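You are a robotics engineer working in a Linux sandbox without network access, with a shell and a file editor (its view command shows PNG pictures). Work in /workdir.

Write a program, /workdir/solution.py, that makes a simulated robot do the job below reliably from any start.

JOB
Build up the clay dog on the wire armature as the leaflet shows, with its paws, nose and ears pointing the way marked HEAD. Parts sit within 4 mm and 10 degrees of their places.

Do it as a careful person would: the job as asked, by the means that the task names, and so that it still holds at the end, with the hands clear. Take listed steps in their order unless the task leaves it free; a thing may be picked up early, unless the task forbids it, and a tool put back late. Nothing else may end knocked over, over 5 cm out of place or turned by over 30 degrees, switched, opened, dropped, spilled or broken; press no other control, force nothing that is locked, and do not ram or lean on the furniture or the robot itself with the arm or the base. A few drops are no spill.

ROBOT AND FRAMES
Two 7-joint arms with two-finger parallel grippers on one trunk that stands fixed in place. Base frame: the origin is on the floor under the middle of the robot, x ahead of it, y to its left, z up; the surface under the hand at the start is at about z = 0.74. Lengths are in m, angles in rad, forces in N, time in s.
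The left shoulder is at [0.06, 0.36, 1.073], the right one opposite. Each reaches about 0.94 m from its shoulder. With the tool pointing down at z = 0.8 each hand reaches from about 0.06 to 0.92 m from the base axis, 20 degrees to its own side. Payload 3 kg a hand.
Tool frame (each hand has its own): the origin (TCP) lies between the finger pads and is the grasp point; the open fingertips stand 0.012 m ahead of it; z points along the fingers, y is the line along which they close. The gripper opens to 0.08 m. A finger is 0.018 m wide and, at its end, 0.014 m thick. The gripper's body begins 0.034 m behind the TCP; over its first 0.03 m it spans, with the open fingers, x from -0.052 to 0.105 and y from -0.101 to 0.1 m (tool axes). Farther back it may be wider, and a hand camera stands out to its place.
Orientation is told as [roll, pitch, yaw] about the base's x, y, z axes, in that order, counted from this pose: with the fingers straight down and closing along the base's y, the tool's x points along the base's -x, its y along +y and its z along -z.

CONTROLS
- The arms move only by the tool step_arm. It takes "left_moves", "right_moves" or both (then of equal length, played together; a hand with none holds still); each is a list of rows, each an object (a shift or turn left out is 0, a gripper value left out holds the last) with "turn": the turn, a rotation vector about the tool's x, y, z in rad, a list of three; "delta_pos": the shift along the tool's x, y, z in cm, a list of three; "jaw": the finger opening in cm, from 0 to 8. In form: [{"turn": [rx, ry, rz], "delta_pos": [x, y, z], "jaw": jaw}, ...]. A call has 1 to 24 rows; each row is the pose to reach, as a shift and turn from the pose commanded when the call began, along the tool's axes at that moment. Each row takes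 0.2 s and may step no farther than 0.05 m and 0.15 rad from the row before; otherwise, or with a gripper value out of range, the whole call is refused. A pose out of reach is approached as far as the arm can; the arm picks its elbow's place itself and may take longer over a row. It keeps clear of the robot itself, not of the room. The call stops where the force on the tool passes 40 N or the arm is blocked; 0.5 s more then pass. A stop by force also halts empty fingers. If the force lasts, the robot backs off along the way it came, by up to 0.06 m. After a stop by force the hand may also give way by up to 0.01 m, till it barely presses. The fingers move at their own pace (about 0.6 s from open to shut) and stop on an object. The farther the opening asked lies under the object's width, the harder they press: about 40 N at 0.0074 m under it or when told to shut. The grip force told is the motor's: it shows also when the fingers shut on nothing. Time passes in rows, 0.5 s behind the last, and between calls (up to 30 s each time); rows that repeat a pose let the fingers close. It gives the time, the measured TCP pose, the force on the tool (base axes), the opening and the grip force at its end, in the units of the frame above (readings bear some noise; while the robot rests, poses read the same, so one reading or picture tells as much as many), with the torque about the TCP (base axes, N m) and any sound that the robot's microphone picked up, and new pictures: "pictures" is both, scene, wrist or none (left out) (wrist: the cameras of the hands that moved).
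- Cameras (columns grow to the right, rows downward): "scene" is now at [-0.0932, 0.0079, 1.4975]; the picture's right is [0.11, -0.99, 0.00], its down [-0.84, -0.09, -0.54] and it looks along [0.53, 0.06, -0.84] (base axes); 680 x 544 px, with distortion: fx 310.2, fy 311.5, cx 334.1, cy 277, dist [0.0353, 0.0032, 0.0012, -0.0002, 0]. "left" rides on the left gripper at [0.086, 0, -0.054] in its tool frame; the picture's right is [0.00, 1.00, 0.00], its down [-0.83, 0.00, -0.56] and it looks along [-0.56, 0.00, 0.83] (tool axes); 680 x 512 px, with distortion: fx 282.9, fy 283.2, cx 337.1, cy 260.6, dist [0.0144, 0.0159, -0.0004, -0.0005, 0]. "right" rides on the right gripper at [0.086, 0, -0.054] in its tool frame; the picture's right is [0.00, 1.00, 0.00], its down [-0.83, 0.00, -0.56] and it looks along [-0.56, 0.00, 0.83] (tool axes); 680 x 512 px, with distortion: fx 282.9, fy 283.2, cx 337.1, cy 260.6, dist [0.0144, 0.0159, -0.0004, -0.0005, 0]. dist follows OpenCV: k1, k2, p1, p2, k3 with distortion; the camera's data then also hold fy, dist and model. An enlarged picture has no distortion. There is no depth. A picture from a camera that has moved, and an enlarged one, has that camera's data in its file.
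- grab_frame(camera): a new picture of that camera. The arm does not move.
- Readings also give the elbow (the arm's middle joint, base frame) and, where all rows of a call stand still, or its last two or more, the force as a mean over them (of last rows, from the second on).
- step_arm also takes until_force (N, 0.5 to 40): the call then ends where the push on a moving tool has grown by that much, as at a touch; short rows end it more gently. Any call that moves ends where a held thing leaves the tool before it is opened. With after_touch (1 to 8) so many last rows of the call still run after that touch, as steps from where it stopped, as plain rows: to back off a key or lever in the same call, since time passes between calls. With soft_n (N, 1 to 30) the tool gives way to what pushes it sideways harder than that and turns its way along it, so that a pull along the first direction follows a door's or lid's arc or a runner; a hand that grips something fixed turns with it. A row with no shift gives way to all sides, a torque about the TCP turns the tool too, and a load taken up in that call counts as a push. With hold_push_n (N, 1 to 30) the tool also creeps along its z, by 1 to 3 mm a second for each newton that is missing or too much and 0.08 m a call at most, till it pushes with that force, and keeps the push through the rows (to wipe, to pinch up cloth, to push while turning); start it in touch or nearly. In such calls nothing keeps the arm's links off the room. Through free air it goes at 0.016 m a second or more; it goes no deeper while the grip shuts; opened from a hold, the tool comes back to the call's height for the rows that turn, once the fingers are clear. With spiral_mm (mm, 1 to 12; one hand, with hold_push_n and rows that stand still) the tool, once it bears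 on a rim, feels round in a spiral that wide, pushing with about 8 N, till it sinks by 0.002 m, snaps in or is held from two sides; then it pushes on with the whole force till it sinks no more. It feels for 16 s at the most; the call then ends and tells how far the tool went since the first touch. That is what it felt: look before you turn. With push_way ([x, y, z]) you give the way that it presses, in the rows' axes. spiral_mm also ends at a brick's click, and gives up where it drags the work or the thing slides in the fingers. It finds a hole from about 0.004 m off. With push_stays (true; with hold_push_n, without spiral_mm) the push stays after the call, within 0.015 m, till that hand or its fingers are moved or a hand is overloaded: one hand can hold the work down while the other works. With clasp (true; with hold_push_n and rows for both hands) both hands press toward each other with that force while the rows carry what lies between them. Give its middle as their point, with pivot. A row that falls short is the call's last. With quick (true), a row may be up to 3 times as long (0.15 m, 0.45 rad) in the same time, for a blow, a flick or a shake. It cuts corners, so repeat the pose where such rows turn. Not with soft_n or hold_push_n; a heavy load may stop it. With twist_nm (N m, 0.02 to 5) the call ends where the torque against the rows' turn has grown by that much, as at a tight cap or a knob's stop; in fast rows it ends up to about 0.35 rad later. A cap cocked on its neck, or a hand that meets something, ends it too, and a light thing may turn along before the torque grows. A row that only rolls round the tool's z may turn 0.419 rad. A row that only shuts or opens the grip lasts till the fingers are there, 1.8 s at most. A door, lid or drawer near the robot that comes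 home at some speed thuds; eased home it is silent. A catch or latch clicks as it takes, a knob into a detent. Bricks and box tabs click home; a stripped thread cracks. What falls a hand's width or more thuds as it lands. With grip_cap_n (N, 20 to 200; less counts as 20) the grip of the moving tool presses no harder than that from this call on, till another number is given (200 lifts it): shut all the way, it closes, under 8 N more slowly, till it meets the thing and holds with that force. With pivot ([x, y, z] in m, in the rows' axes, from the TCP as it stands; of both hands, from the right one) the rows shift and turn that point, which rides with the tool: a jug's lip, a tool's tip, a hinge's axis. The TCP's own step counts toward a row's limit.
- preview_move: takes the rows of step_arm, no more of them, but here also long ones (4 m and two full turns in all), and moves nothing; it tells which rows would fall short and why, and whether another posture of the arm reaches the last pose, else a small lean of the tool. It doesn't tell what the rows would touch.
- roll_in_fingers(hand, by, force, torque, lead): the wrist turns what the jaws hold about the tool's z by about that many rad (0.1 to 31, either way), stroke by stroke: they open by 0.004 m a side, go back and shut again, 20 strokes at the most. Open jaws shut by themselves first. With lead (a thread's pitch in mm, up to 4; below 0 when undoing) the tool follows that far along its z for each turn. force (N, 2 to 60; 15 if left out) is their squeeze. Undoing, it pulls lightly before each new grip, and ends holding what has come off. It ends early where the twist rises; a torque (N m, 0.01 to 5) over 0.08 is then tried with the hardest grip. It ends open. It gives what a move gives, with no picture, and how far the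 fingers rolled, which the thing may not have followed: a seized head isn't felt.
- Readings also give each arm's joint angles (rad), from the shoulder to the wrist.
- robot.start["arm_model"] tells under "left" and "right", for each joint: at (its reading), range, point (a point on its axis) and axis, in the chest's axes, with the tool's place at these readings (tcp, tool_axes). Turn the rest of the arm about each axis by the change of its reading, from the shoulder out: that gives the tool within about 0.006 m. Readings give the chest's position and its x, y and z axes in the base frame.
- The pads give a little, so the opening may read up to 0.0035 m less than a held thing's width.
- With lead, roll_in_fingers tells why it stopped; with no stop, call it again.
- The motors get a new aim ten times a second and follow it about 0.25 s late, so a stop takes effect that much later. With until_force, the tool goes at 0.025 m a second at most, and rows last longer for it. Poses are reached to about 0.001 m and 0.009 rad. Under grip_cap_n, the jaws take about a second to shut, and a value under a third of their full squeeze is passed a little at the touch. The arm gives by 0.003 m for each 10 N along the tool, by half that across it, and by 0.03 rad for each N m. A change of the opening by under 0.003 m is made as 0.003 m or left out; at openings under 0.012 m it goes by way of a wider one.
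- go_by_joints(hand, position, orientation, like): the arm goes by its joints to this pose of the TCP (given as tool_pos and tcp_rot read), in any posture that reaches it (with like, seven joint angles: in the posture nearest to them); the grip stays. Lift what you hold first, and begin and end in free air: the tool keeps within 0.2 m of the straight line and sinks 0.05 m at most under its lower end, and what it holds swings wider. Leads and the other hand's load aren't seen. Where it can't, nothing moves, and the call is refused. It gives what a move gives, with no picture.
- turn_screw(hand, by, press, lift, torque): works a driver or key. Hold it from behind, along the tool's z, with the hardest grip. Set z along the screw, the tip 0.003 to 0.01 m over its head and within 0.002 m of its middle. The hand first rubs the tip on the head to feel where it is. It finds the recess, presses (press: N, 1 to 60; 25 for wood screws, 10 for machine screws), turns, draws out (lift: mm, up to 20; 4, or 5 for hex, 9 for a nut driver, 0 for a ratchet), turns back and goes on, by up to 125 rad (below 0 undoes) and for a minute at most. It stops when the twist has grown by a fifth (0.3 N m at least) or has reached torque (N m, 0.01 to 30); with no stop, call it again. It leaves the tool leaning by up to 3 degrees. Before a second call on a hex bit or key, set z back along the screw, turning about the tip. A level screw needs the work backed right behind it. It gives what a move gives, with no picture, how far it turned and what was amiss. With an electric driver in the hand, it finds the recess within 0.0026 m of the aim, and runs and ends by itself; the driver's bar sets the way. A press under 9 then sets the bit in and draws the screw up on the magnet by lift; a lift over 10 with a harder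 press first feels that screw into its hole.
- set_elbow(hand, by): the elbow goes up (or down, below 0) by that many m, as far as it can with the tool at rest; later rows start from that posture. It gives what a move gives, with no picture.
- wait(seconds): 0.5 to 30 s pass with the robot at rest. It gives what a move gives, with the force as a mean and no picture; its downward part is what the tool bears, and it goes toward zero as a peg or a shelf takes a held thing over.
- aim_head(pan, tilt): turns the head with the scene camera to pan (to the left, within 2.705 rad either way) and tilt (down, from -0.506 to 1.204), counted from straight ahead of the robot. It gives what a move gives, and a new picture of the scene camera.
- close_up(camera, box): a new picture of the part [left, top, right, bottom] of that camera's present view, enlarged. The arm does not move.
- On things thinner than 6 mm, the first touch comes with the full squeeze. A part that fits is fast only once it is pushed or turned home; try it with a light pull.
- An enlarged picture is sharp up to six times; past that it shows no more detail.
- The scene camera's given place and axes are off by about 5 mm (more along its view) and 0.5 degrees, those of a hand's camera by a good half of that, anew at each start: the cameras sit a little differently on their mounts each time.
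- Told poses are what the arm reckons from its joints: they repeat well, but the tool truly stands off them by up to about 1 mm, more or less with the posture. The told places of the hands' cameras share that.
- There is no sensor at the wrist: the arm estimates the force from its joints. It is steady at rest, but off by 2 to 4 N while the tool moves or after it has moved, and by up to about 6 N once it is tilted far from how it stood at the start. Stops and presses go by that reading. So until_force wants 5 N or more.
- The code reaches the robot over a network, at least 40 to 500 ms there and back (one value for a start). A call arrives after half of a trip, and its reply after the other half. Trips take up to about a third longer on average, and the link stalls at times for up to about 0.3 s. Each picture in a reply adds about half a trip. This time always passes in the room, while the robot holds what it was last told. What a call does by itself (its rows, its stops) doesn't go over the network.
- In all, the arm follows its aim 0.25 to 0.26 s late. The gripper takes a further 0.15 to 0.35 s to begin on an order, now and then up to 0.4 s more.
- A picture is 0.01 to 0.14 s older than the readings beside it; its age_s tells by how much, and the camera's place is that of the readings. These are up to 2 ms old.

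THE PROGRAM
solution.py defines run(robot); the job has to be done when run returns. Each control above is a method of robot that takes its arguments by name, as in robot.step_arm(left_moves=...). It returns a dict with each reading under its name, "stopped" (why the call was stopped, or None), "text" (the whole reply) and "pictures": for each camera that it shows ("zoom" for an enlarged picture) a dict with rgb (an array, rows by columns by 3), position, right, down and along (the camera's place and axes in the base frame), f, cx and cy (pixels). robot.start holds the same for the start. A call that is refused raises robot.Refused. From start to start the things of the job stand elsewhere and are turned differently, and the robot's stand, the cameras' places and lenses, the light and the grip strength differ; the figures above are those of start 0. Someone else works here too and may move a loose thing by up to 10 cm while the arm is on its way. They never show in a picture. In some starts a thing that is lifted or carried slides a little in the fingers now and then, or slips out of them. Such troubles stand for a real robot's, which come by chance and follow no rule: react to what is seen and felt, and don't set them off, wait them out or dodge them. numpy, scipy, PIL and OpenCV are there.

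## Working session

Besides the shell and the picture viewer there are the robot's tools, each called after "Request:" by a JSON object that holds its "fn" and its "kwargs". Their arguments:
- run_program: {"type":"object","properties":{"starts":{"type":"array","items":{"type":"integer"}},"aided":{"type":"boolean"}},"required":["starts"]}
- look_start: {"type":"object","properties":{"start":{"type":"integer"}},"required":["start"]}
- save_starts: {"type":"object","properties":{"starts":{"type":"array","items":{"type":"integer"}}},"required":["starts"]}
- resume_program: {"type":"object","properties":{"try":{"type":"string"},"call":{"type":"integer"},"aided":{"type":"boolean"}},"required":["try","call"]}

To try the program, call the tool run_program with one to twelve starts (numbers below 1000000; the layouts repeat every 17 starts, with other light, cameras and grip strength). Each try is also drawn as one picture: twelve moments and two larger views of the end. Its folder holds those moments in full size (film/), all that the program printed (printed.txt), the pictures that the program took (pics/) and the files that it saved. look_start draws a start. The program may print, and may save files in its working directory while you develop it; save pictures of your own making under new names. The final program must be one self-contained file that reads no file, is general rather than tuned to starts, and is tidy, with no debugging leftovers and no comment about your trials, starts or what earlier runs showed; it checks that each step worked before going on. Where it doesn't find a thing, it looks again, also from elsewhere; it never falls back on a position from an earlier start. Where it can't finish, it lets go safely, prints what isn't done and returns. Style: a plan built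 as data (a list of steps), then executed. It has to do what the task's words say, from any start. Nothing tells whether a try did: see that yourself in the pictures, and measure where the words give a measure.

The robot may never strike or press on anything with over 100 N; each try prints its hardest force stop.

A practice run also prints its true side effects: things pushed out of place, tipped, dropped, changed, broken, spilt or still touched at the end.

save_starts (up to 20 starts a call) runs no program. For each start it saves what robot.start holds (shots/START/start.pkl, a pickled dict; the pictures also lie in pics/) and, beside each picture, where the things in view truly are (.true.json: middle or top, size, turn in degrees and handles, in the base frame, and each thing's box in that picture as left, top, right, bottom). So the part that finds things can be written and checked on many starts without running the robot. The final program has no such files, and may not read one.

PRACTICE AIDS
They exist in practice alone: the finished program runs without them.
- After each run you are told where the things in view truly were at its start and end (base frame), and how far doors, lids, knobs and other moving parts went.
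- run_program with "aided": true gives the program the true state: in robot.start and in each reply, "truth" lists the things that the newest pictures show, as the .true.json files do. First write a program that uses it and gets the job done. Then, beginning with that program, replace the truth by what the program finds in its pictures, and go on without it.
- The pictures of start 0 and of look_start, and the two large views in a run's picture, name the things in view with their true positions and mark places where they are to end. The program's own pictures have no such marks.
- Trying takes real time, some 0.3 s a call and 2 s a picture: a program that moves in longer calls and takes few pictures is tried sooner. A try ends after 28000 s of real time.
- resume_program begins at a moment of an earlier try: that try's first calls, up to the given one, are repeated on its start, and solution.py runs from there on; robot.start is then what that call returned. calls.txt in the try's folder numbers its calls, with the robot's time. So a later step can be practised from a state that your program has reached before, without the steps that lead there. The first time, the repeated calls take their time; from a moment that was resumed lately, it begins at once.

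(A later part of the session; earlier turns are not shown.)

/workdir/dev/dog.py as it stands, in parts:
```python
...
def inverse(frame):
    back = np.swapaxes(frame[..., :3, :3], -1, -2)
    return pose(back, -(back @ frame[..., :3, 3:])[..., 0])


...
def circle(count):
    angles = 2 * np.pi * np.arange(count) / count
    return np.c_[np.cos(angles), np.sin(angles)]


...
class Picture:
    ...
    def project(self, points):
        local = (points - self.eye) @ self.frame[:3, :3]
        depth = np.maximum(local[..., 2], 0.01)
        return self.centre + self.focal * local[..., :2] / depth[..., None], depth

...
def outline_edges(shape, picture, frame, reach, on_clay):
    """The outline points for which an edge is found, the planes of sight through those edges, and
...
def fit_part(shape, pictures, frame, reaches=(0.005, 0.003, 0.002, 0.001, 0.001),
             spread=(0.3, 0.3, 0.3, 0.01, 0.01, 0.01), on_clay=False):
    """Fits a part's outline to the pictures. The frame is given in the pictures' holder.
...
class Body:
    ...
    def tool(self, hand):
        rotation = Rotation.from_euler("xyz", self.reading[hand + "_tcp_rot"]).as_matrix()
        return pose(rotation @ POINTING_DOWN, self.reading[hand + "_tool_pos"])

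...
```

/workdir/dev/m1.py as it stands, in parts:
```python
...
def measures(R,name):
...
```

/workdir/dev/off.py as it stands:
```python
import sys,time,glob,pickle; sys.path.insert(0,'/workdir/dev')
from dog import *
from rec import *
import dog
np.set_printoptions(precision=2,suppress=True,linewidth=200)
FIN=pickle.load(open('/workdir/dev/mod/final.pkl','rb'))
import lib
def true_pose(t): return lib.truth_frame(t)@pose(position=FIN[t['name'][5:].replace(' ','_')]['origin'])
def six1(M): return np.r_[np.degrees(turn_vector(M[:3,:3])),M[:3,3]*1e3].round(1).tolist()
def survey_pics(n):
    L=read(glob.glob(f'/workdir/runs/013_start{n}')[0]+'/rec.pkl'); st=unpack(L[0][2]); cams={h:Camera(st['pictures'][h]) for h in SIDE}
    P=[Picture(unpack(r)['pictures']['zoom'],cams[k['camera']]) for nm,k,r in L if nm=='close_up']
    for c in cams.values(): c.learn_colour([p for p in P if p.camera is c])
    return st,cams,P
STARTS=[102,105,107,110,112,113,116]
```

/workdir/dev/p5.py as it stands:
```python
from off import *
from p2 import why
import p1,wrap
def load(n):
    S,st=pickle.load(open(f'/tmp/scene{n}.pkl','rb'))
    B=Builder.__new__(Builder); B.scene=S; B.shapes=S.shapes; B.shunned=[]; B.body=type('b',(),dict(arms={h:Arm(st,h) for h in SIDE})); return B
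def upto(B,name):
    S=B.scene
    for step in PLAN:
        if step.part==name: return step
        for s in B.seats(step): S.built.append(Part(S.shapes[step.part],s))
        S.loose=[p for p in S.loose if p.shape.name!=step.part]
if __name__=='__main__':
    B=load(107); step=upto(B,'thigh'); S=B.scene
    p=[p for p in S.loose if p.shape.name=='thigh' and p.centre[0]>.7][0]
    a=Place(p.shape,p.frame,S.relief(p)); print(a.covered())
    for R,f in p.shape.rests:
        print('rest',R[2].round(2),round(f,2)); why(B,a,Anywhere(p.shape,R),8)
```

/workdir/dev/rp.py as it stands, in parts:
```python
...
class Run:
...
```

```bash
cd /workdir; cat src/m_robot.py dev/build.py dev/rp.py dev/wrap.py; ls runs runs/* | head -80
```

```text
# ------------------------------------------------------------------------------------------ motion

class Trouble(Exception):
    """An attempt has failed in a way that another attempt may mend."""


class Unfinished(Exception):
    """The job cannot be carried on."""


class Body:
    """Moves the arms and takes pictures."""

    def __init__(self, robot):
        self.robot, self.reading = robot, robot.start
        self.arms = {hand: Arm(robot.start, hand) for hand in SIDE}
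        self.cameras = {hand: Camera(robot.start["pictures"][hand]) for hand in SIDE}
        self.parked = set()

    def tool(self, hand):
        rotation = Rotation.from_euler("xyz", self.reading[hand + "_tcp_rot"]).as_matrix()
        return pose(rotation @ POINTING_DOWN, self.reading[hand + "_tool_pos"])

    def opening(self, hand):
        return self.reading[hand + "_grip_width"]

    def holds(self, hand):
        return self.opening(hand) > 0.004 and self.reading[hand + "_grip_force"] > 5

    def joints(self, hand):
        return np.array(self.reading[hand + "_joint angles"])

    def wait(self, seconds=0.5):
        self.reading = self.robot.wait(seconds=seconds)

    def slide(self, hand, *goals, step=0.04, jaw=None, **options):
        """Moves in straight lines through the goals. Gives the reason for a stop, or None."""
        self.parked.discard(hand)
        corners = (self.tool(hand),) + goals
        way = np.concatenate([between(start, goal, step) for start, goal in zip(corners, goals)])
        for first in range(0, len(way), 22):
            rows = [{"turn": turn_vector(row[:3, :3]).tolist(), "delta_pos": (100 * row[:3, 3]).tolist()}
                    for row in inverse(self.tool(hand)) @ way[first:first + 22]]
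            if jaw is not None:
                rows[0]["jaw"] = 100 * float(min(jaw, FULL_OPEN))
            self.reading = self.robot.step_arm(**{hand + "_moves": rows}, **options)
            if self.reading["stopped"]:
                return self.reading["stopped"]
        return None

    def reach(self, hand, *goals, **options):
        """Slides through the goals, and makes sure that the last one is reached."""
        for way in (goals, goals[-1:]):
            stopped = self.slide(hand, *way, **options)
            miss = inverse(goals[-1]) @ self.tool(hand)
            if stopped:
                break
            if np.linalg.norm(miss[:3, 3]) < 0.002 and np.linalg.norm(turn_vector(miss[:3, :3])) < 0.02:
                return
        raise Trouble(f"the {hand} hand did not get there: {stopped or 'out of reach'}")

    def come_down(self, hand, joints, tool, height, **options):
        """Goes by way of a posture at travel height to that height over a pose."""
        self.travel(hand, joints)
        clear, goal = way_up(self.arms[hand], tool[None])[0, 0], raised(tool, height)
        self.reach(hand, *([clear] if clear[2, 3] > goal[2, 3] else []), goal, **options)

    def set_jaw(self, hand, opening):
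        row = {"jaw": 100 * float(min(opening, FULL_OPEN))}
        self.reading = self.robot.step_arm(**{hand + "_moves": [row]}, grip_cap_n=GRIP_FORCE)
        self.wait()

    def rise(self, hand):
        """Goes straight up until the hand is clear of all that stands on the table."""
        tool = self.tool(hand)
        if tool[2, 3] < TRAVEL - 0.03:
            return self.slide(hand, *way_up(self.arms[hand], tool[None])[0])
        return None

    def swing(self, hand, joints):
        """Goes by the joints to a posture at travel height, if need be by way of easier ones."""
        self.parked.discard(hand)
        arm = self.arms[hand]
        home = arm.best(pose(facing(0), [[0.5, 0.3 * SIDE[hand], TRAVEL + 0.05]]))[0][0]
        stops = [np.r_[home[:6], end[6]] for end in (self.joints(hand), joints)]
        for route in ([joints], [home, joints], stops + [(stops[1] + joints) / 2, joints]):
            try:
                for stop in route:
                    goal = arm.forward(stop[None])[0][0]
                    angles = Rotation.from_matrix(goal[:3, :3] @ POINTING_DOWN).as_euler("xyz")
                    self.reading = self.robot.go_by_joints(hand=hand, position=goal[:3, 3].tolist(),
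                                                           orientation=angles.tolist(), like=stop.tolist())
                    if self.reading["stopped"]:
                        raise Trouble(f"the {hand} arm was stopped on its way: {self.reading['stopped']}")
                return
            except self.robot.Refused:
                continue
        raise Trouble(f"the {hand} arm found no way")

    def park(self, hand):
        if hand not in self.parked:
            self.rise(hand)
            self.swing(hand, self.arms[hand].parked)
            self.parked.add(hand)

    def travel(self, hand, joints):
        """Takes one arm to a posture at travel height, with the other out of the way."""
        self.rise(hand)
        self.park(OTHER[hand])
        self.swing(hand, joints)

    def picture(self, hand, target, radius, fingers=False):
        """An enlarged picture of a ball around the target; the fingers are left out unless asked for."""
        camera, tool = self.cameras[hand], self.tool(hand)
        box = camera.box(apply(inverse(tool), target), radius, fingers)
        shot = self.robot.close_up(camera=hand, box=box)["pictures"]["zoom"]
        return Picture(shot, camera, (tool, self.opening(hand)) if fingers else None)

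    def viewpoints(self, target, count, relief, elevations=(42, 55, 75)):
        """Hands and postures at travel height that see the target from directions far apart."""
        options = []
        for hand, arm in self.arms.items():
            tools, ways = [], []
            for elevation in np.radians(elevations):
                for azimuth in np.radians(np.arange(0, 360, 30)):
                    axes = facing(azimuth, max(np.radians(52) - elevation, 0))
                    offset = axes @ CAMERA_AT
                    way = np.array([np.cos(azimuth), np.sin(azimuth), -np.tan(elevation)])
                    eye = target + way * (TRAVEL + offset[2] - target[2]) / way[2]
                    within = 0.2 < (eye - offset)[0] < 0.78 and abs(eye[1]) < 0.66
                    if within and not (relief and relief.hides(target, eye)):
                        tools.append(pose(axes, eye - offset))
                        ways.append(unit(way))
            if tools:
                joints, strain = arm.best(np.array(tools))
                strain[arm.cramped(joints)] = np.inf
                options += [(hand, *option) for option in zip(joints, strain, ways) if option[1] < 4]
        chosen = []
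        while options and len(chosen) < count:
            def merit(option):
                hand, _, strain, way = option
                apart = min([np.linalg.norm(way - other[3]) for other in chosen], default=1)
                new_hand = bool(chosen) and all(hand != other[0] for other in chosen)
                return apart + 0.5 * way[2] - 0.06 * strain - 0.12 * new_hand
            chosen.append(options.pop(int(np.argmax([merit(option) for option in options]))))
        return [(hand, joints) for hand, joints, _, _ in chosen]

    def look(self, targets, radius, count, relief=None, **options):
        """Pictures of each target from several sides, taken along a short round."""
        views = [(*view, target) for target in targets
                 for view in self.viewpoints(target, count, relief, **options)]
        pictures = []
        while views:
            effort = [np.abs(joints - self.joints(hand)).max() + 9 * (hand in self.parked)
                      for hand, joints, _ in views]
            hand, joints, target = views.pop(int(np.argmin(effort)))
            try:
                self.travel(hand, joints)
            except Trouble:
                continue
            self.wait()
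            pictures.append(self.picture(hand, target, radius))
        return pictures


def way_up(arm, tools):
    """For each tool pose the corners of its way to travel height: straight up, then over to the top."""
    clear = raised(tools, np.maximum(1.1 - tools[:, 2, 3], 0.02))
    return np.stack([clear, arm.above(tools)], 1)
import glob,pickle,numpy as np
F=pickle.load(open('/workdir/dev/mod/final.pkl','rb'))
def table():
    out=['MODELS = {']
    for n in ['front_paw','hind_paw','upper_foreleg','thigh','rump','breast','ribcage','back_strip','tail','neck','head','ear']:
        m=F[n]['m']; pegs=[tuple(round(v*1e3,1)+0.0 for v in map(float,p[:5]))+(4 if p[5]==4 else 8,) for p in m['pegs']]
        out.append(f'    "{n.replace("_"," ")}": ("{m["axis"]}", {pegs}, """')
        for t,h in zip(m['t'],m['h']): out.append('        %4d'%round(t*1e4)+''.join(' %3d'%round(v*1e4) for v in h))
        out[-1]+='"""),'
    return '\n'.join(out+['}'])
s=''.join(open(f).read() for f in sorted(glob.glob('/workdir/src/*.py'))).replace('MODELS = {}',table())
open('/workdir/dev/dog.py','w').write(s); print(len(s.split('\n')),'lines; longest',max(map(len,s.split('\n'))))
"""replay helpers"""
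from i1 import *
class Run:
    def __init__(s,run):
        s.dir=run if '/' in run else sorted(glob.glob('/workdir/runs/*_start'+run))[-1]; s.L,s.F=run_pics(s.dir)
    def at(s,call):
        (c,name,z),g=wrap.state(s.dir,call); B=wrap.thaw(z,g); s.B=B; s.cams=z['cams']; s.n=c; s.step=[p for p in PLAN if p.part==name][0]
        def look(targets,radius,count,relief=None,**o):
            k=sum(len(B.body.viewpoints(t,count,relief,**o)) for t in targets); idx=[i for i in s.F if i>s.n][:k]; s.n=idx[-1]; s.last=[s.pic(i) for i in idx]; s.idx=idx; return s.last
        B.body.look=look; return B
    def pic(s,i): return picture(s.L,s.F,i,s.cams)
    def truth(s,i,name):
        return [t for t in s.L[i][2].get('truth') or [] if t['name']=='clay '+name]
    def tool(s,i,h):
        b=Body.__new__(Body); b.reading=s.L[i][2]; return b.tool(h)
def sheet(P,parts=(),name='a',cols=3,w=440,blind=False):
    ims=[]
    for p in P:
        im=p.rgb.copy()
        if blind: im[p.blind]=im[p.blind]*.6+[0,0,100]
        for q in parts:
            try:
                for u in q.shape.outline(p,p.holder@q.frame,.002)[1]: cv2.circle(im,tuple(u.round().astype(int)),1,(0,255,255),-1)
            except Exception: pass
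        ims.append(cv2.resize(im,(w,w*3//4),interpolation=cv2.INTER_AREA))
    ims+=[ims[0]*0]*(-len(ims)%cols); cv2.imwrite(f'/workdir/v/{name}.png',np.vstack([np.hstack(ims[i:i+cols]) for i in range(0,len(ims),cols)])[...,::-1])
def show(S,name=None): print([(p.shape.name,(p.centre*1e3).round().astype(int).tolist(),round(float(p.match),2)) for p in S.loose if name in(None,p.shape.name)])
"""dev only: runs dog.py with logging, recording and state snapshots"""
import sys,os,time,pickle,copy,traceback,resource,importlib
os.environ['OMP_NUM_THREADS']=os.environ['OPENBLAS_NUM_THREADS']='1'
import dog
from dog import *
cv2.setNumThreads(1)
np.set_printoptions(precision=1,suppress=True,linewidth=200)
def slim(r):
    r=dict(r); r['pictures']={k:{a:b for a,b in p.items() if a!='rgb'} for k,p in (r.get('pictures') or {}).items()}; return r
class Rec:
    def __init__(s,rb):
        s.rb=rb; s.start=rb.start; s.Refused=rb.Refused; s.f=open('rec.pkl','wb'); s.n=0; s.t=0; s.put(('start',{},slim(rb.start)))
    def put(s,x): pickle.dump(x,s.f); s.f.flush()
    def __getattr__(s,name):
        def call(**kw):
            s.n+=1
            try: r=getattr(s.rb,name)(**kw)
            except s.rb.Refused as e: s.put((name,kw,str(e))); dog.note('  refused',name,str(e)[:100]); raise
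            s.t=r.get('time_s',s.t); s.put((name,kw,slim(r)))
            if r.get('stopped') or 'thud' in r['text']: dog.note('  STOP',name,str(r.get('stopped'))[:110],'THUD' if 'thud' in r['text'] else '')
            return r
        return call
def desc(m):
    out=''
    for pl in (m.start,m.goal):
        R=pl.frame[:3,:3]@m.grip[:3,:3]; c,o,d=pl.judge(m.grip[:3,:3],m.grip[None,:3,3],np.array([m.width]),pl.drop)[:,0]
        out+=' | (%.3f %.3f) up%3.0f tilt%+3.0f roll%+3.0f az%4.0f c%.1f drop%.0f'%(*pl.frame[:2,3],np.degrees(np.arccos(pl.frame[2,2].clip(-1,1))),np.degrees(np.arctan2(R[2,0],-R[2,2])),np.degrees(np.arcsin(R[2,1])),np.degrees(np.arctan2(-R[0,1],R[1,1])),c,d*1e3)
    return '%.1f %s w%.0f'%(m.cost,m.hand[0],m.width*1e3)+out
def freeze(B):
    S=B.scene; f=lambda L:[(p.shape.name,p.frame,p.match) for p in L]
    d={k:v for k,v in S.__dict__.items() if k not in('shapes','loose','built','ground')}
    return dict(d=d,loose=f(S.loose),built=f(S.built),cams=copy.deepcopy(B.body.cameras),arms=B.body.arms,offsets=dict(B.offsets),shunned=list(B.shunned))
def thaw(z,ground,B=None,shapes={}):
    if not shapes: shapes.update({n:Shape(n) for n in MODELS})
    if B is None: B=Builder.__new__(Builder); B.body=Body.__new__(Body)
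    B.shapes=shapes; S=Scene.__new__(Scene); S.__dict__.update(z['d']); S.shapes=shapes; S.ground=Relief(ground)
    S.loose,S.built=[[Part(shapes[n],F,m) for n,F,m in z[k]] for k in('loose','built')]
    B.scene=S; B.body.cameras=z['cams']; B.body.arms=z['arms']; [setattr(a,'side',SIDE[h]) for h,a in z['arms'].items()]; B.offsets=z['offsets']; B.shunned=z['shunned']; return B
def read(name):
    L=[]
    with open(name,'rb') as f:
        while True:
            try: L.append(pickle.load(f))
            except Exception: return L
def state(run,call):
    L=[z for z in read(run+'/states.pkl') if z[0]<=call]; return L[-1],np.load(run+'/ground.npz')['g']
def main(robot,resume=None,until=None):
    r=Rec(robot); log=open('log.txt','w'); t0=time.time()
    def note(*a):
        print('%d %.0fs c%.0f'%(r.n,r.t,time.process_time()),*[desc(x) if isinstance(x,Move) else x for x in a],file=log,flush=True)
    dog.note=note
    import builtins
    def pr(*a): note('PRINT',*a); builtins.print(r.n,*a)
    dog.print=pr
    sf=open('states.pkl','wb'); att=Builder.attempt
    def attempt(B,step):
        if not os.path.exists('ground.npz'): np.savez_compressed('ground.npz',g=B.scene.ground.heights); note('armature',six(pose(turn_z(np.pi/2)),B.scene.armature),{h:v*1e3 for h,v in B.offsets.items()},len(B.scene.loose))
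        pickle.dump((r.n,step.part,freeze(B)),sf); sf.flush()
        if step.part==until: raise Unfinished('dev stop')
        note('ATTEMPT',step.part); att(B,step)
    Builder.attempt=attempt
    if resume:
        (n,part,z),g=state(*resume)
        def init(B,rb):
            B.body=Body.__new__(Body); B.body.robot=rb; B.body.reading=rb.wait(seconds=.5); B.body.parked=set(); thaw(z,g,B)
        Builder.__init__=init; Builder.map_table=lambda B:None
        k=[s.part for s in PLAN].index(part); build=Builder.build
        Builder.build=lambda B,step:build(B,step) if PLAN.index(step)>=k else None
    try: dog.run(r)
    except Exception: note(traceback.format_exc()); print(traceback.format_exc()[-900:])
    print('calls',r.n,'sim %.0f cpu %.0f real %.0f rss %d'%(r.t,time.process_time(),time.time()-t0,resource.getrusage(0).ru_maxrss/1e3))

def relief_image(S,centre=None,half=.2,zoom=2):
    H=S.relief().widened(.001).heights
    im=cv2.applyColorMap((np.sqrt((H-.739)/.36).clip(0,1)*255).astype(np.uint8),cv2.COLORMAP_TURBO)
    cv2.polylines(im,[((S.edge[:,0]-AREA[0])*1000)[:,::-1].astype(np.int32)],True,(255,255,255),1)
    im[S.ground.cells(S.strays)]=255
    if centre is not None:
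        im=np.pad(im,((300,300),(300,300),(0,0))); i,j=((np.array(centre)[:2]-AREA[0])*1000+300).astype(int); h=int(half*1000); im=im[i-h:i+h,j-h:j+h]
    return cv2.resize(im[::-1,::-1],None,fx=zoom,fy=zoom,interpolation=cv2.INTER_NEAREST if zoom>=1 else cv2.INTER_AREA)
runs:
002_start0
003_start0
004_start0
005_start6
006_start6
008_start2
008_start6
009_start1
009_start23
009_start40
009_start6
010_start1
010_start23
010_start40
011_start40
012_start10
012_start40
013_start102
013_start105
013_start107
013_start110
013_start112
013_start113
013_start116
014_start108
014_start112
015_start119
015_start122
015_start124
015_start127
015_start130
015_start131
016_start136
016_start137
016_start140
016_start141
016_start144
016_start147
016_start148

runs/002_start0:
calls.txt
film
film.png
pics
printed.txt
solution.py

runs/003_start0:
calls.txt
film
film.png
pics
printed.txt
solution.py

runs/004_start0:
calls.txt
exp.pkl
film
film.png
pics
printed.txt
solution.py

runs/005_start6:
calls.txt
exp.pkl
film
film.png
pics
printed.txt
solution.py

runs/006_start6:
calls.txt
exp.pkl
film
film.png
```

```bash
cd /workdir/dev; cat m1.py i1.py i2.py; grep -h "measure" ../runs/016_*/log.txt | awk '{print $0}' | grep -i "strip" | head -40
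```

```text
from rp import *
def measures(R,name):
    for l in open(R.dir+'/log.txt'):
        m=re.match(r'(\d+) .* measure (.*) (left|right) (\[.*\]) (.*)',l)
        if m and m[2]==name:
            n=int(m[1]); B=R.at(n); h=m[3]; P=[]
            for i in [i for i in R.F if i<=n][-3:]:
                p=R.pic(i); t=R.tool(i-1,h); p.holder,p.screen=t,(t,R.L[i-1][2][h+'_grip_width']); P.append(p)
            g=max(i for i in range(n) if R.L[i][0]=='step_arm' and R.L[i][1].get(h+'_moves',[{}])[0].get('jaw')==0)
            yield n,h,B,P,g,l
if __name__=='__main__':
  out=[]
  for run in ('136','148','147'):
    R=Run(run)
    for n,h,B,P,g,l in list(measures(R,'back strip'))[:2]:
        sh=B.shapes['back strip']; part=[p for p in B.scene.loose if p.shape.name=='back strip'][0]; held=inverse(R.tool(g,h))@part.frame
        F=[fit_part(sh,P,f) for f in spun(sh,held)[::4]]; print(run,n,[round(f.match,2) for f in F],l[-20:].strip())
        if len(out)<6 and run!='147' and n in(1127,1031): out+=[(p,F[0]) for p in P]
  ims=[]
  for p,q in out:
    im=p.rgb.copy(); pts,px,_=q.shape.outline(p,p.holder@q.frame,.002)
    for u in px[in_sight(p,pts,px)]: cv2.circle(im,tuple(u.round().astype(int)),2,(0,255,255),-1)
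    ims.append(cv2.resize(im,(440,330),interpolation=cv2.INTER_AREA))
  cv2.imwrite('/workdir/v/a.png',np.vstack([np.hstack(ims[:3]),np.hstack(ims[3:])])[...,::-1])
from off import *
import wrap,re
from PIL import Image
def run_pics(run):
    L=wrap.read(run+'/rec.pkl'); files=sorted(glob.glob(run+'/pics/*_zoom.png'),key=lambda f:int(f.split('/')[-1].split('_')[0]))
    idx=[i for i,(nm,k,r) in enumerate(L) if nm=='close_up']; assert len(idx)==len(files),(len(idx),len(files))
    return L,dict(zip(idx,files))
def picture(L,F,i,cams):
    nm,k,r=L[i]; s=dict(r['pictures']['zoom']); s['rgb']=np.array(Image.open(F[i]).convert('RGB')); return Picture(s,cams[k['camera']])
def inspections(run):
    L,F=run_pics(run); out=[]
    for line in open(run+'/log.txt'):
        m=re.match(r'(\d+) \S+ \S+ inspect (.*?) (\[.*\]) (\S+)',line)
        if m:
            n=int(m[1]); (c,name,z),g=wrap.state(run,n-1); B=wrap.thaw(z,g); idx=[i for i in F if i<=n][-5:]
            P=[picture(L,F,i,z['cams']) for i in idx]
            mid=np.linalg.lstsq(np.vstack([np.eye(3)-np.outer(w,w) for w in ways(P)]),np.concatenate([(np.eye(3)-np.outer(w,w))@p.eye for w,p in zip(ways(P),P)]),rcond=None)[0]
            T=[t for i in idx for t in (L[i][2].get('truth') or []) if t['name']=='clay '+m[2]]
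            yield n,m[2],eval(m[3]),B,P,T,mid
def ways(P): return [unit(p.frame[:3,:3]@np.r_[(p.size/2-p.centre)/p.focal,1]) for p in P]
if __name__=='__main__':
  for n,name,res,B,P,T,mid in inspections(sys.argv[1]):
    S=B.scene; shape=S.shapes[name]; step=[s for s in PLAN if s.part==name][0]
    seat=min(B.seats(step),key=lambda s:np.linalg.norm(apply(s,shape.centre)-mid))
    t=min(T,key=lambda t:np.linalg.norm(np.array(t['centre'])-mid)) if T else None
    for p in P: S.mark_blind(p,apply(seat,shape.centre))
    s=''
    for oc in (True,False):
        q=best_fit(shape,P,seat@pose(turn_z(np.radians([0,-15,15,-35,35]))),reaches=(0.003,0.002,0.0015,0.001,0.001),spread=(0.02,0.02,0.2,0.0015,0.0015,0.0015),on_clay=oc)
        s+=' %s %.2f'%(six1(inverse(seat)@q.frame),q.match)
    print(n,name,'true',t and (t['yaw']+90,t['tilt']),s,flush=True)
from i1 import *
for run in sys.argv[1:]:
  for n,name,res,B,P,T,mid in inspections(run):
    S=B.scene; shape=S.shapes[name]; step=[s for s in PLAN if s.part==name][0]
    seat=min(B.seats(step),key=lambda s:np.linalg.norm(apply(s,shape.centre)-mid))
    t=min(T,key=lambda t:np.linalg.norm(np.array(t['centre'])-mid)) if T else None
    for p in P: S.mark_blind(p,apply(seat,shape.centre))
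    s=''
    for w in (.3,.15,.07,.0):
        dog.WEAK=w
        q=best_fit(shape,P,seat@pose(turn_z(np.radians([0,-15,15,-35,35]))),reaches=(0.003,0.002,0.0015,0.001,0.001),spread=(0.02,0.02,0.2,0.0015,0.0015,0.0015),on_clay=True)
        s+=' | %5.1f %.2f'%(np.degrees(heading(inverse(S.armature)@q.frame))-(t['yaw']+90 if t else 0),q.match)
    print(n,'%-14s'%name,t and (t['yaw']+90),s,six1(inverse(seat)@q.frame),flush=True)
1127 1959s c135 measure back strip right [-1.1, -2.7, 179.4, -0.4, -0.2, -1.0] 0.71
1189 2074s c140 measure back strip right [0.3, 0.2, 0.3, 0.3, 0.2, -1.2] 0.87
1094 1873s c144 measure back strip right [-1.2, 3.1, 3.8, 1.1, 1.5, -1.9] 0.8
1139 1956s c146 measure back strip right [1.5, 0.5, -0.5, -0.0, -0.0, 0.3] 0.55
1204 2071s c154 measure back strip right [-1.1, 3.5, 179.3, -0.4, -0.6, -0.0] 0.76
1266 2184s c161 measure back strip right [1.2, -1.7, -179.9, 0.0, -0.4, -1.4] 0.77
1329 2294s c168 measure back strip right [-3.4, -0.0, -0.8, -0.1, -0.5, -0.4] 0.76
1374 2374s c171 measure back strip right [-1.0, 0.5, 179.6, 0.8, -0.4, -0.5] 0.73
1438 2482s c174 measure back strip left [0.8, -0.0, -0.4, -0.3, 0.0, -1.1] 0.93
1370 2576s c180 measure back strip right [-1.0, 4.7, 179.4, 0.9, -0.8, -0.0] 0.66
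1432 2693s c183 measure back strip right [-4.7, -0.0, -0.1, 0.6, -0.7, -0.4] 0.76
994 1707s c94 measure back strip left [1.8, -0.5, 1.9, -0.3, -0.8, -0.3] 0.92
1190 2103s c154 measure back strip right [-0.9, -4.3, 179.1, 0.5, -0.2, -0.7] 0.61
1252 2208s c157 measure back strip right [-0.2, 0.0, -1.4, 1.4, -0.3, 0.4] 0.86
1031 1682s c123 measure back strip right [-1.0, -0.6, 179.8, 0.0, -0.4, -0.2] 0.48
1093 1781s c126 measure back strip right [0.2, 0.3, -0.3, 1.8, -0.1, 0.1] 0.48
1155 1881s c129 measure back strip right [0.2, 0.2, 0.2, 0.7, -0.3, -0.6] 0.49
1217 1982s c132 measure back strip right [0.5, -0.1, -0.2, 0.9, -0.3, -0.6] 0.48
1279 2083s c135 measure back strip right [0.1, 0.3, -0.3, -0.0, -0.2, -0.4] 0.49
1341 2182s c138 measure back strip right [-0.3, 0.5, -0.2, 0.0, -0.3, -0.7] 0.49
1403 2283s c141 measure back strip right [0.2, -0.2, -0.2, 1.5, -0.2, -1.2] 0.51
```

```bash
cd /workdir/dev; cat p6.py g4.py; export OMP_NUM_THREADS=1 OPENBLAS_NUM_THREADS=1; grep -n "head" ../runs/016_start144/log.txt | head -20; tail -30 ../runs/016_start140/log.txt | cut -c1-200
```

```text
from p5 import *
for name in sys.argv[1:]:
  B=load(112); step=upto(B,name); S=B.scene; arms=B.body.arms; S.loose=[]
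  sh=S.shapes[name]; T=[Anywhere(sh,R,min(.02*f,.012)) for R,f in sh.rests]; print(name); e=(step.peg_top-step.seats[0][2])/1e3
  seats=B.seats(step); G=[Place(sh,s,S.relief().plus(*[apply(o,sh.skin) for o in seats if o is not s]),(),min(.02,e/3),e) for s in seats]
  for (R,f),a in zip(sh.rests,T):
    if f>.16: print('rest %-22s %.2f'%(R[2].round(2).tolist(),f),' '.join((lambda m:'%4.1f'%m.cost if m else '   -')(find_move(arms,a,b,24)) for b in [t for t,r in zip(T,sh.rests) if r[1]>.16]+G))
from g1 import *
def cands(B,start,goal,n=14,lim=12):
    arms=B.body.arms; leans=start.awkwardness(TOOL_AXES)+goal.awkwardness(TOOL_AXES); out=[]
    for i in np.flatnonzero(leans<lim):
        ax=TOOL_AXES[i]; P,W,C=contacts(start.shape,i); k=np.argsort(C)[:60]
        if not len(k): continue
        P,W,C=P[k],W[k],C[k]; a,o,_=start.judge(ax,P,W,0); b=goal.judge(ax,P,W,goal.drop)[0]; t=C+a+b; j=t.argmin()
        if t[j]<lim: out.append((C[j],i,pose(ax,P[j]),W[j],o[j],a[j],b[j],leans[i]))
    out.sort(key=lambda r:r[0]); out=out[:n]; G=np.array([r[2] for r in out]); ms=[]
    S={h:(start.postures(a,G)[1],goal.postures(a,G)[1]) for h,a in arms.items()}
    for k,(c,i,g,w,o,a,b,l) in enumerate(out):
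        m=Move(c+a+b+l,g,w,o,start,goal,'left'); ms.append(m)
        print('grip %.1f lean %.1f'%(c,l),' '.join('%s %.1f %.1f'%(h[0],s[0][k],s[1][k]) for h,s in S.items()),re.sub(r'\(.*?\) ','',wrap.desc(m)))
    return ms
def places(B,step,parts):
    sh=B.shapes[step.part]; e=(step.peg_top-step.seats[0][2])/1e3
    return [Place(sh,p.frame,B.scene.relief(p)) for p in parts],[Place(sh,s,B.scene.relief(),(),min(.02,e/3),e) for s in B.seats(step)]
if __name__=='__main__':
    run,call=sys.argv[1].split(':'); R=Run(run); B=R.at(int(call)); S,G=places(B,R.step,B.find(R.step.part))
    ms=cands(B,S[int(sys.argv[2])],G[0]); cv2.imwrite('/workdir/v/a.png',np.vstack([draw(m,250,3) for m in ms[:4]]))
123:1152 1978s c101 ATTEMPT head
124:1168 2002s c114 move head stage 4.7 l w38 | (0.490 0.449) up 95 tilt+20 roll-11 az   4 c0.0 drop0 | (0.334 -0.018) up 61 tilt +1 roll+17 az -85 c0.0 drop0
126:1187 2049s c114 measure head left [-0.6, 0.4, 1.1, 1.2, -0.9, -0.6] 0.87
129:1196 2068s c114 ATTEMPT head
130:1212 2092s c143 move head stage 3.9 r w30 | (0.344 -0.022) up 95 tilt+14 roll -6 az  76 c0.0 drop0 | (0.552 -0.266) up 95 tilt+11 roll -6 az  30 c0.0 drop0
132:1231 2155s c143 measure head right [-4.7, 1.9, -0.4, -1.3, -3.5, 0.8] 0.76
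135:1240 2175s c143 ATTEMPT head
136:1256 2201s c149 move head stage 3.8 r w38 | (0.553 -0.265) up 95 tilt -5 roll+11 az  50 c0.0 drop0 | (0.552 -0.266) up 61 tilt+14 roll-17 az  51 c0.0 drop0
138:1277 2246s c149 measure head right [-0.7, 1.9, -0.1, -1.0, -0.1, 0.3] 0.81
142:1286 2265s c149 ATTEMPT head
143:1302 2290s c155 move head stage 3.8 r w38 | (0.556 -0.276) up 95 tilt -5 roll+11 az  49 c0.0 drop0 | (0.552 -0.266) up 61 tilt+14 roll-17 az  50 c0.0 drop0
145:1322 2333s c155 measure head right [0.3, 1.2, -0.2, -0.5, 0.4, 0.1] 0.8
148:1331 2352s c155 ATTEMPT head
149:1347 2377s c161 move head stage 3.8 r w38 | (0.555 -0.276) up 95 tilt -5 roll+11 az  48 c0.0 drop0 | (0.552 -0.266) up 61 tilt+14 roll-17 az  49 c0.0 drop0
151:1367 2421s c162 measure head right [-0.8, 1.3, -0.1, -0.2, -0.7, -0.1] 0.8
154:1377 2440s c162 ATTEMPT head
155:1393 2465s c167 move head stage 3.8 r w38 | (0.556 -0.275) up 94 tilt -5 roll+11 az  48 c0.0 drop0 | (0.552 -0.266) up 61 tilt+14 roll-17 az  49 c0.0 drop0
157:1413 2509s c168 measure head right [-0.3, 1.8, -0.2, -0.5, -1.3, -0.0] 0.8
160:1422 2528s c168 ATTEMPT head
161:1438 2553s c172 move head stage 3.8 r w38 | (0.556 -0.276) up 95 tilt -5 roll+11 az  46 c0.0 drop0 | (0.553 -0.265) up 61 tilt+14 roll-17 az  47 c0.0 drop0
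1889 3419s c494 PRINT Trying again, as no grip was found on the ear.
1889 3419s c494 ATTEMPT ear
1905 3470s c527 PRINT Trying again, as no grip was found on the ear.
1905 3470s c527 ATTEMPT ear
1921 3521s c563 PRINT Trying again, as no grip was found on the ear.
1921 3521s c563 ATTEMPT ear
1937 3571s c600 PRINT Trying again, as no grip was found on the ear.
1937 3571s c600 ATTEMPT ear
1953 3622s c639 PRINT Trying again, as no grip was found on the ear.
1953 3622s c639 ATTEMPT ear
1969 3673s c679 PRINT Trying again, as no grip was found on the ear.
1969 3673s c679 ATTEMPT ear
1985 3722s c718 PRINT Trying again, as no grip was found on the ear.
1985 3722s c718 ATTEMPT ear
2001 3773s c757 PRINT Trying again, as no grip was found on the ear.
2001 3773s c757 ATTEMPT ear
2017 3825s c794 PRINT Trying again, as no grip was found on the ear.
2017 3825s c794 ATTEMPT ear
2033 3876s c841 PRINT Trying again, as no grip was found on the ear.
2033 3876s c841 ATTEMPT ear
2049 3928s c887 PRINT Trying again, as no grip was found on the ear.
2049 3928s c887 ATTEMPT ear
2065 3977s c936 PRINT Trying again, as no grip was found on the ear.
2065 3977s c936 ATTEMPT ear
2081 4028s c983 PRINT Trying again, as no grip was found on the ear.
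2081 4028s c983 ATTEMPT ear
2097 4078s c1028 PRINT Trying again, as no grip was found on the ear.
2097 4078s c1028 ATTEMPT ear
2113 4130s c1075 PRINT Trying again, as no grip was found on the ear.
2113 4130s c1075 PRINT Stopped, as the ear could not be put on. Not done: ear.
```

```bash
cd /workdir/dev; export OMP_NUM_THREADS=1 OPENBLAS_NUM_THREADS=1; cat > m2.py <<'E'
from m1 import *
R=Run('148'); ims=[]
n,h,B,P,g,l=list(measures(R,'back strip'))[1]
sh=B.shapes['back strip']; part=[p for p in B.scene.loose if p.shape.name=='back strip'][0]; held=inverse(R.tool(g,h))@part.frame
q=fit_part(sh,P,held); print(q.match,P[0].camera.table_colour,P[0].camera.redness)
for p in P:
    pts,pl,seen,empty=outline_edges(sh,p,p.holder@q.frame,.001,False); print(len(pts),seen,empty,np.abs(((pts-p.eye)*pl).sum(1)).mean()*1e3)
    im=p.rgb.copy(); 
    for u in p.project(pts)[0]: cv2.circle(im,tuple(u.round().astype(int)),2,(0,255,255),-1)
    c=cv2.applyColorMap((128+p.clay*2).clip(0,255).astype(np.uint8),cv2.COLORMAP_JET)[...,::-1]
    ims.append(np.vstack([cv2.resize(x,(440,330),interpolation=cv2.INTER_AREA) for x in (im,c)]))
    print(p.rgb[20,20],p.rgb[20,-20],p.rgb[-20,20],p.rgb[-20,-20])
cv2.imwrite('/workdir/v/a.png',np.hstack(ims)[...,::-1])
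E
python3 m2.py; python3 p6.py head ear
```

```text
0.48298828275340194 [77. 89. 70.] 1.1
156 174 34 0.30232340535048197
[224 218 199] [120 108  84] [175 160 128] [204 190 158]
101 124 33 0.4121233643771456
[242 235 216] [117 104  81] [172 158 127] [197 182 151]
76 95 26 0.4111449941532822
[255 255 236] [126 112  87] [188 174 139] [215 200 165]
head
rest [-0.35, 0.0, -0.94]    0.42  0.8  6.7  8.2  8.8    -  2.0    -
rest [-0.24, -0.97, -0.11]  0.70  7.2  2.6    -    -    - 22.0  9.6
rest [-0.24, 0.96, -0.15]   0.72  8.5    -  2.9  3.0    - 20.6 12.7
rest [-0.2, 0.98, -0.1]     0.70  8.7    -  3.0  2.1    - 21.9  9.8
rest [0.0, -0.0, 1.0]       0.79    - 17.5    - 12.7  0.8    -  0.8
rest [0.81, -0.01, -0.58]   0.40  2.0 14.9 12.5 13.4    -  1.1    -
ear
rest [-0.9, -0.23, -0.37]   0.79  1.3    -    -    -    -    -    -
rest [-0.47, -0.84, -0.27]  0.79    -  1.3    -    -    -    -  6.3
rest [0.0, 0.0, 1.0]        0.57    -    -  1.2    -    -  1.5  1.3
rest [0.5, -0.86, -0.09]    0.51    -    -    -  1.8    -    - 18.8
rest [0.5, 0.86, -0.13]     0.79    -    -    -    -  1.6 22.5    -
```

View /workdir/v/a.png

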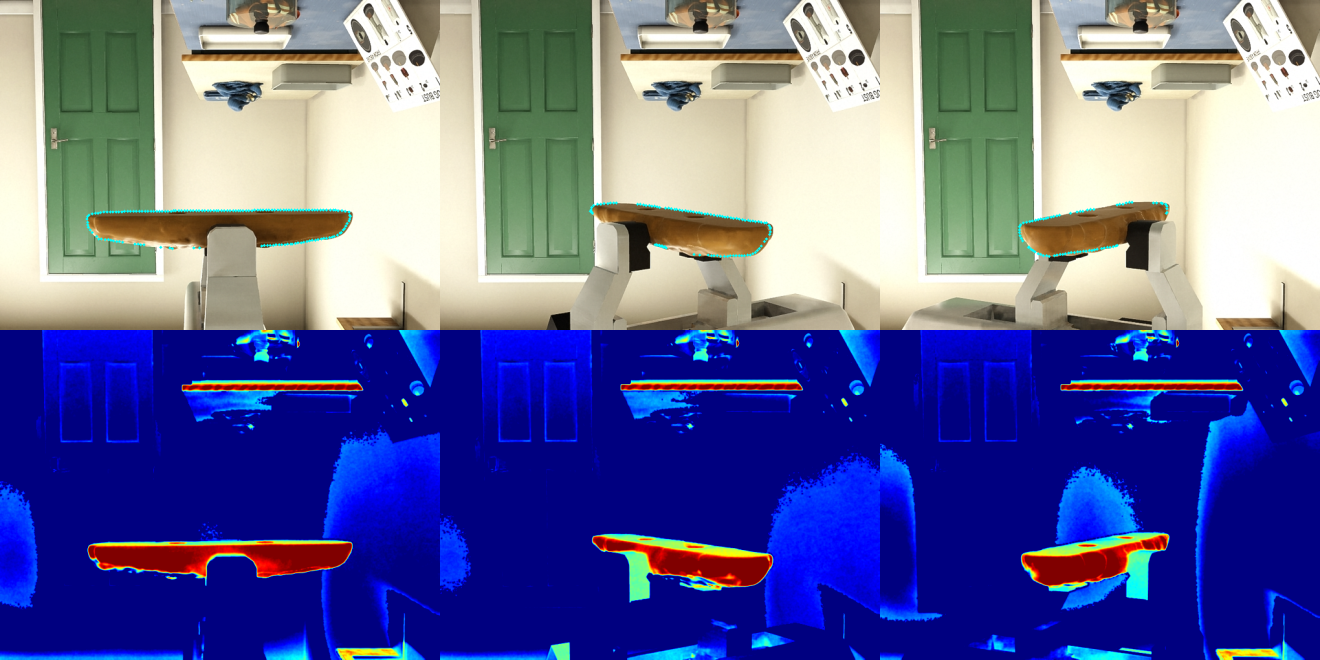

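```bash
cd /workdir/dev; export OMP_NUM_THREADS=1 OPENBLAS_NUM_THREADS=1; python3 - <<'E'
import glob,re,numpy as np,collections
D=collections.defaultdict(list)
for f in sorted(glob.glob('/workdir/runs/01[3-6]_*/log.txt')):
    for l in open(f):
        m=re.match(r'(\d+) .* measure (.*) (left|right) (\[.*\]) (.*)',l)
        if m:
            v=np.array(eval(m[4])); D[m[2]].append(float(m[5]))
            if np.abs(v[:3]).max()>15 and m[2]!='back strip' or float(m[5])<.6 and m[2]!='back strip': print(f.split('/')[-2],l.strip())
for k,v in D.items(): print(k,len(v),np.percentile(v,[0,10,50]).round(2))
E
```

```text
front paw 39 [0.87 0.88 0.92]
hind paw 39 [0.75 0.83 0.88]
upper foreleg 30 [0.89 0.95 0.96]
thigh 33 [0.83 0.85 0.94]
rump 13 [0.78 0.81 0.86]
breast 13 [0.74 0.75 0.82]
ribcage 19 [0.64 0.7  0.86]
back strip 26 [0.48 0.48 0.76]
tail 10 [0.94 0.95 0.96]
neck 9 [0.79 0.88 0.95]
head 20 [0.76 0.8  0.81]
ear 19 [0.93 0.96 0.97]
```

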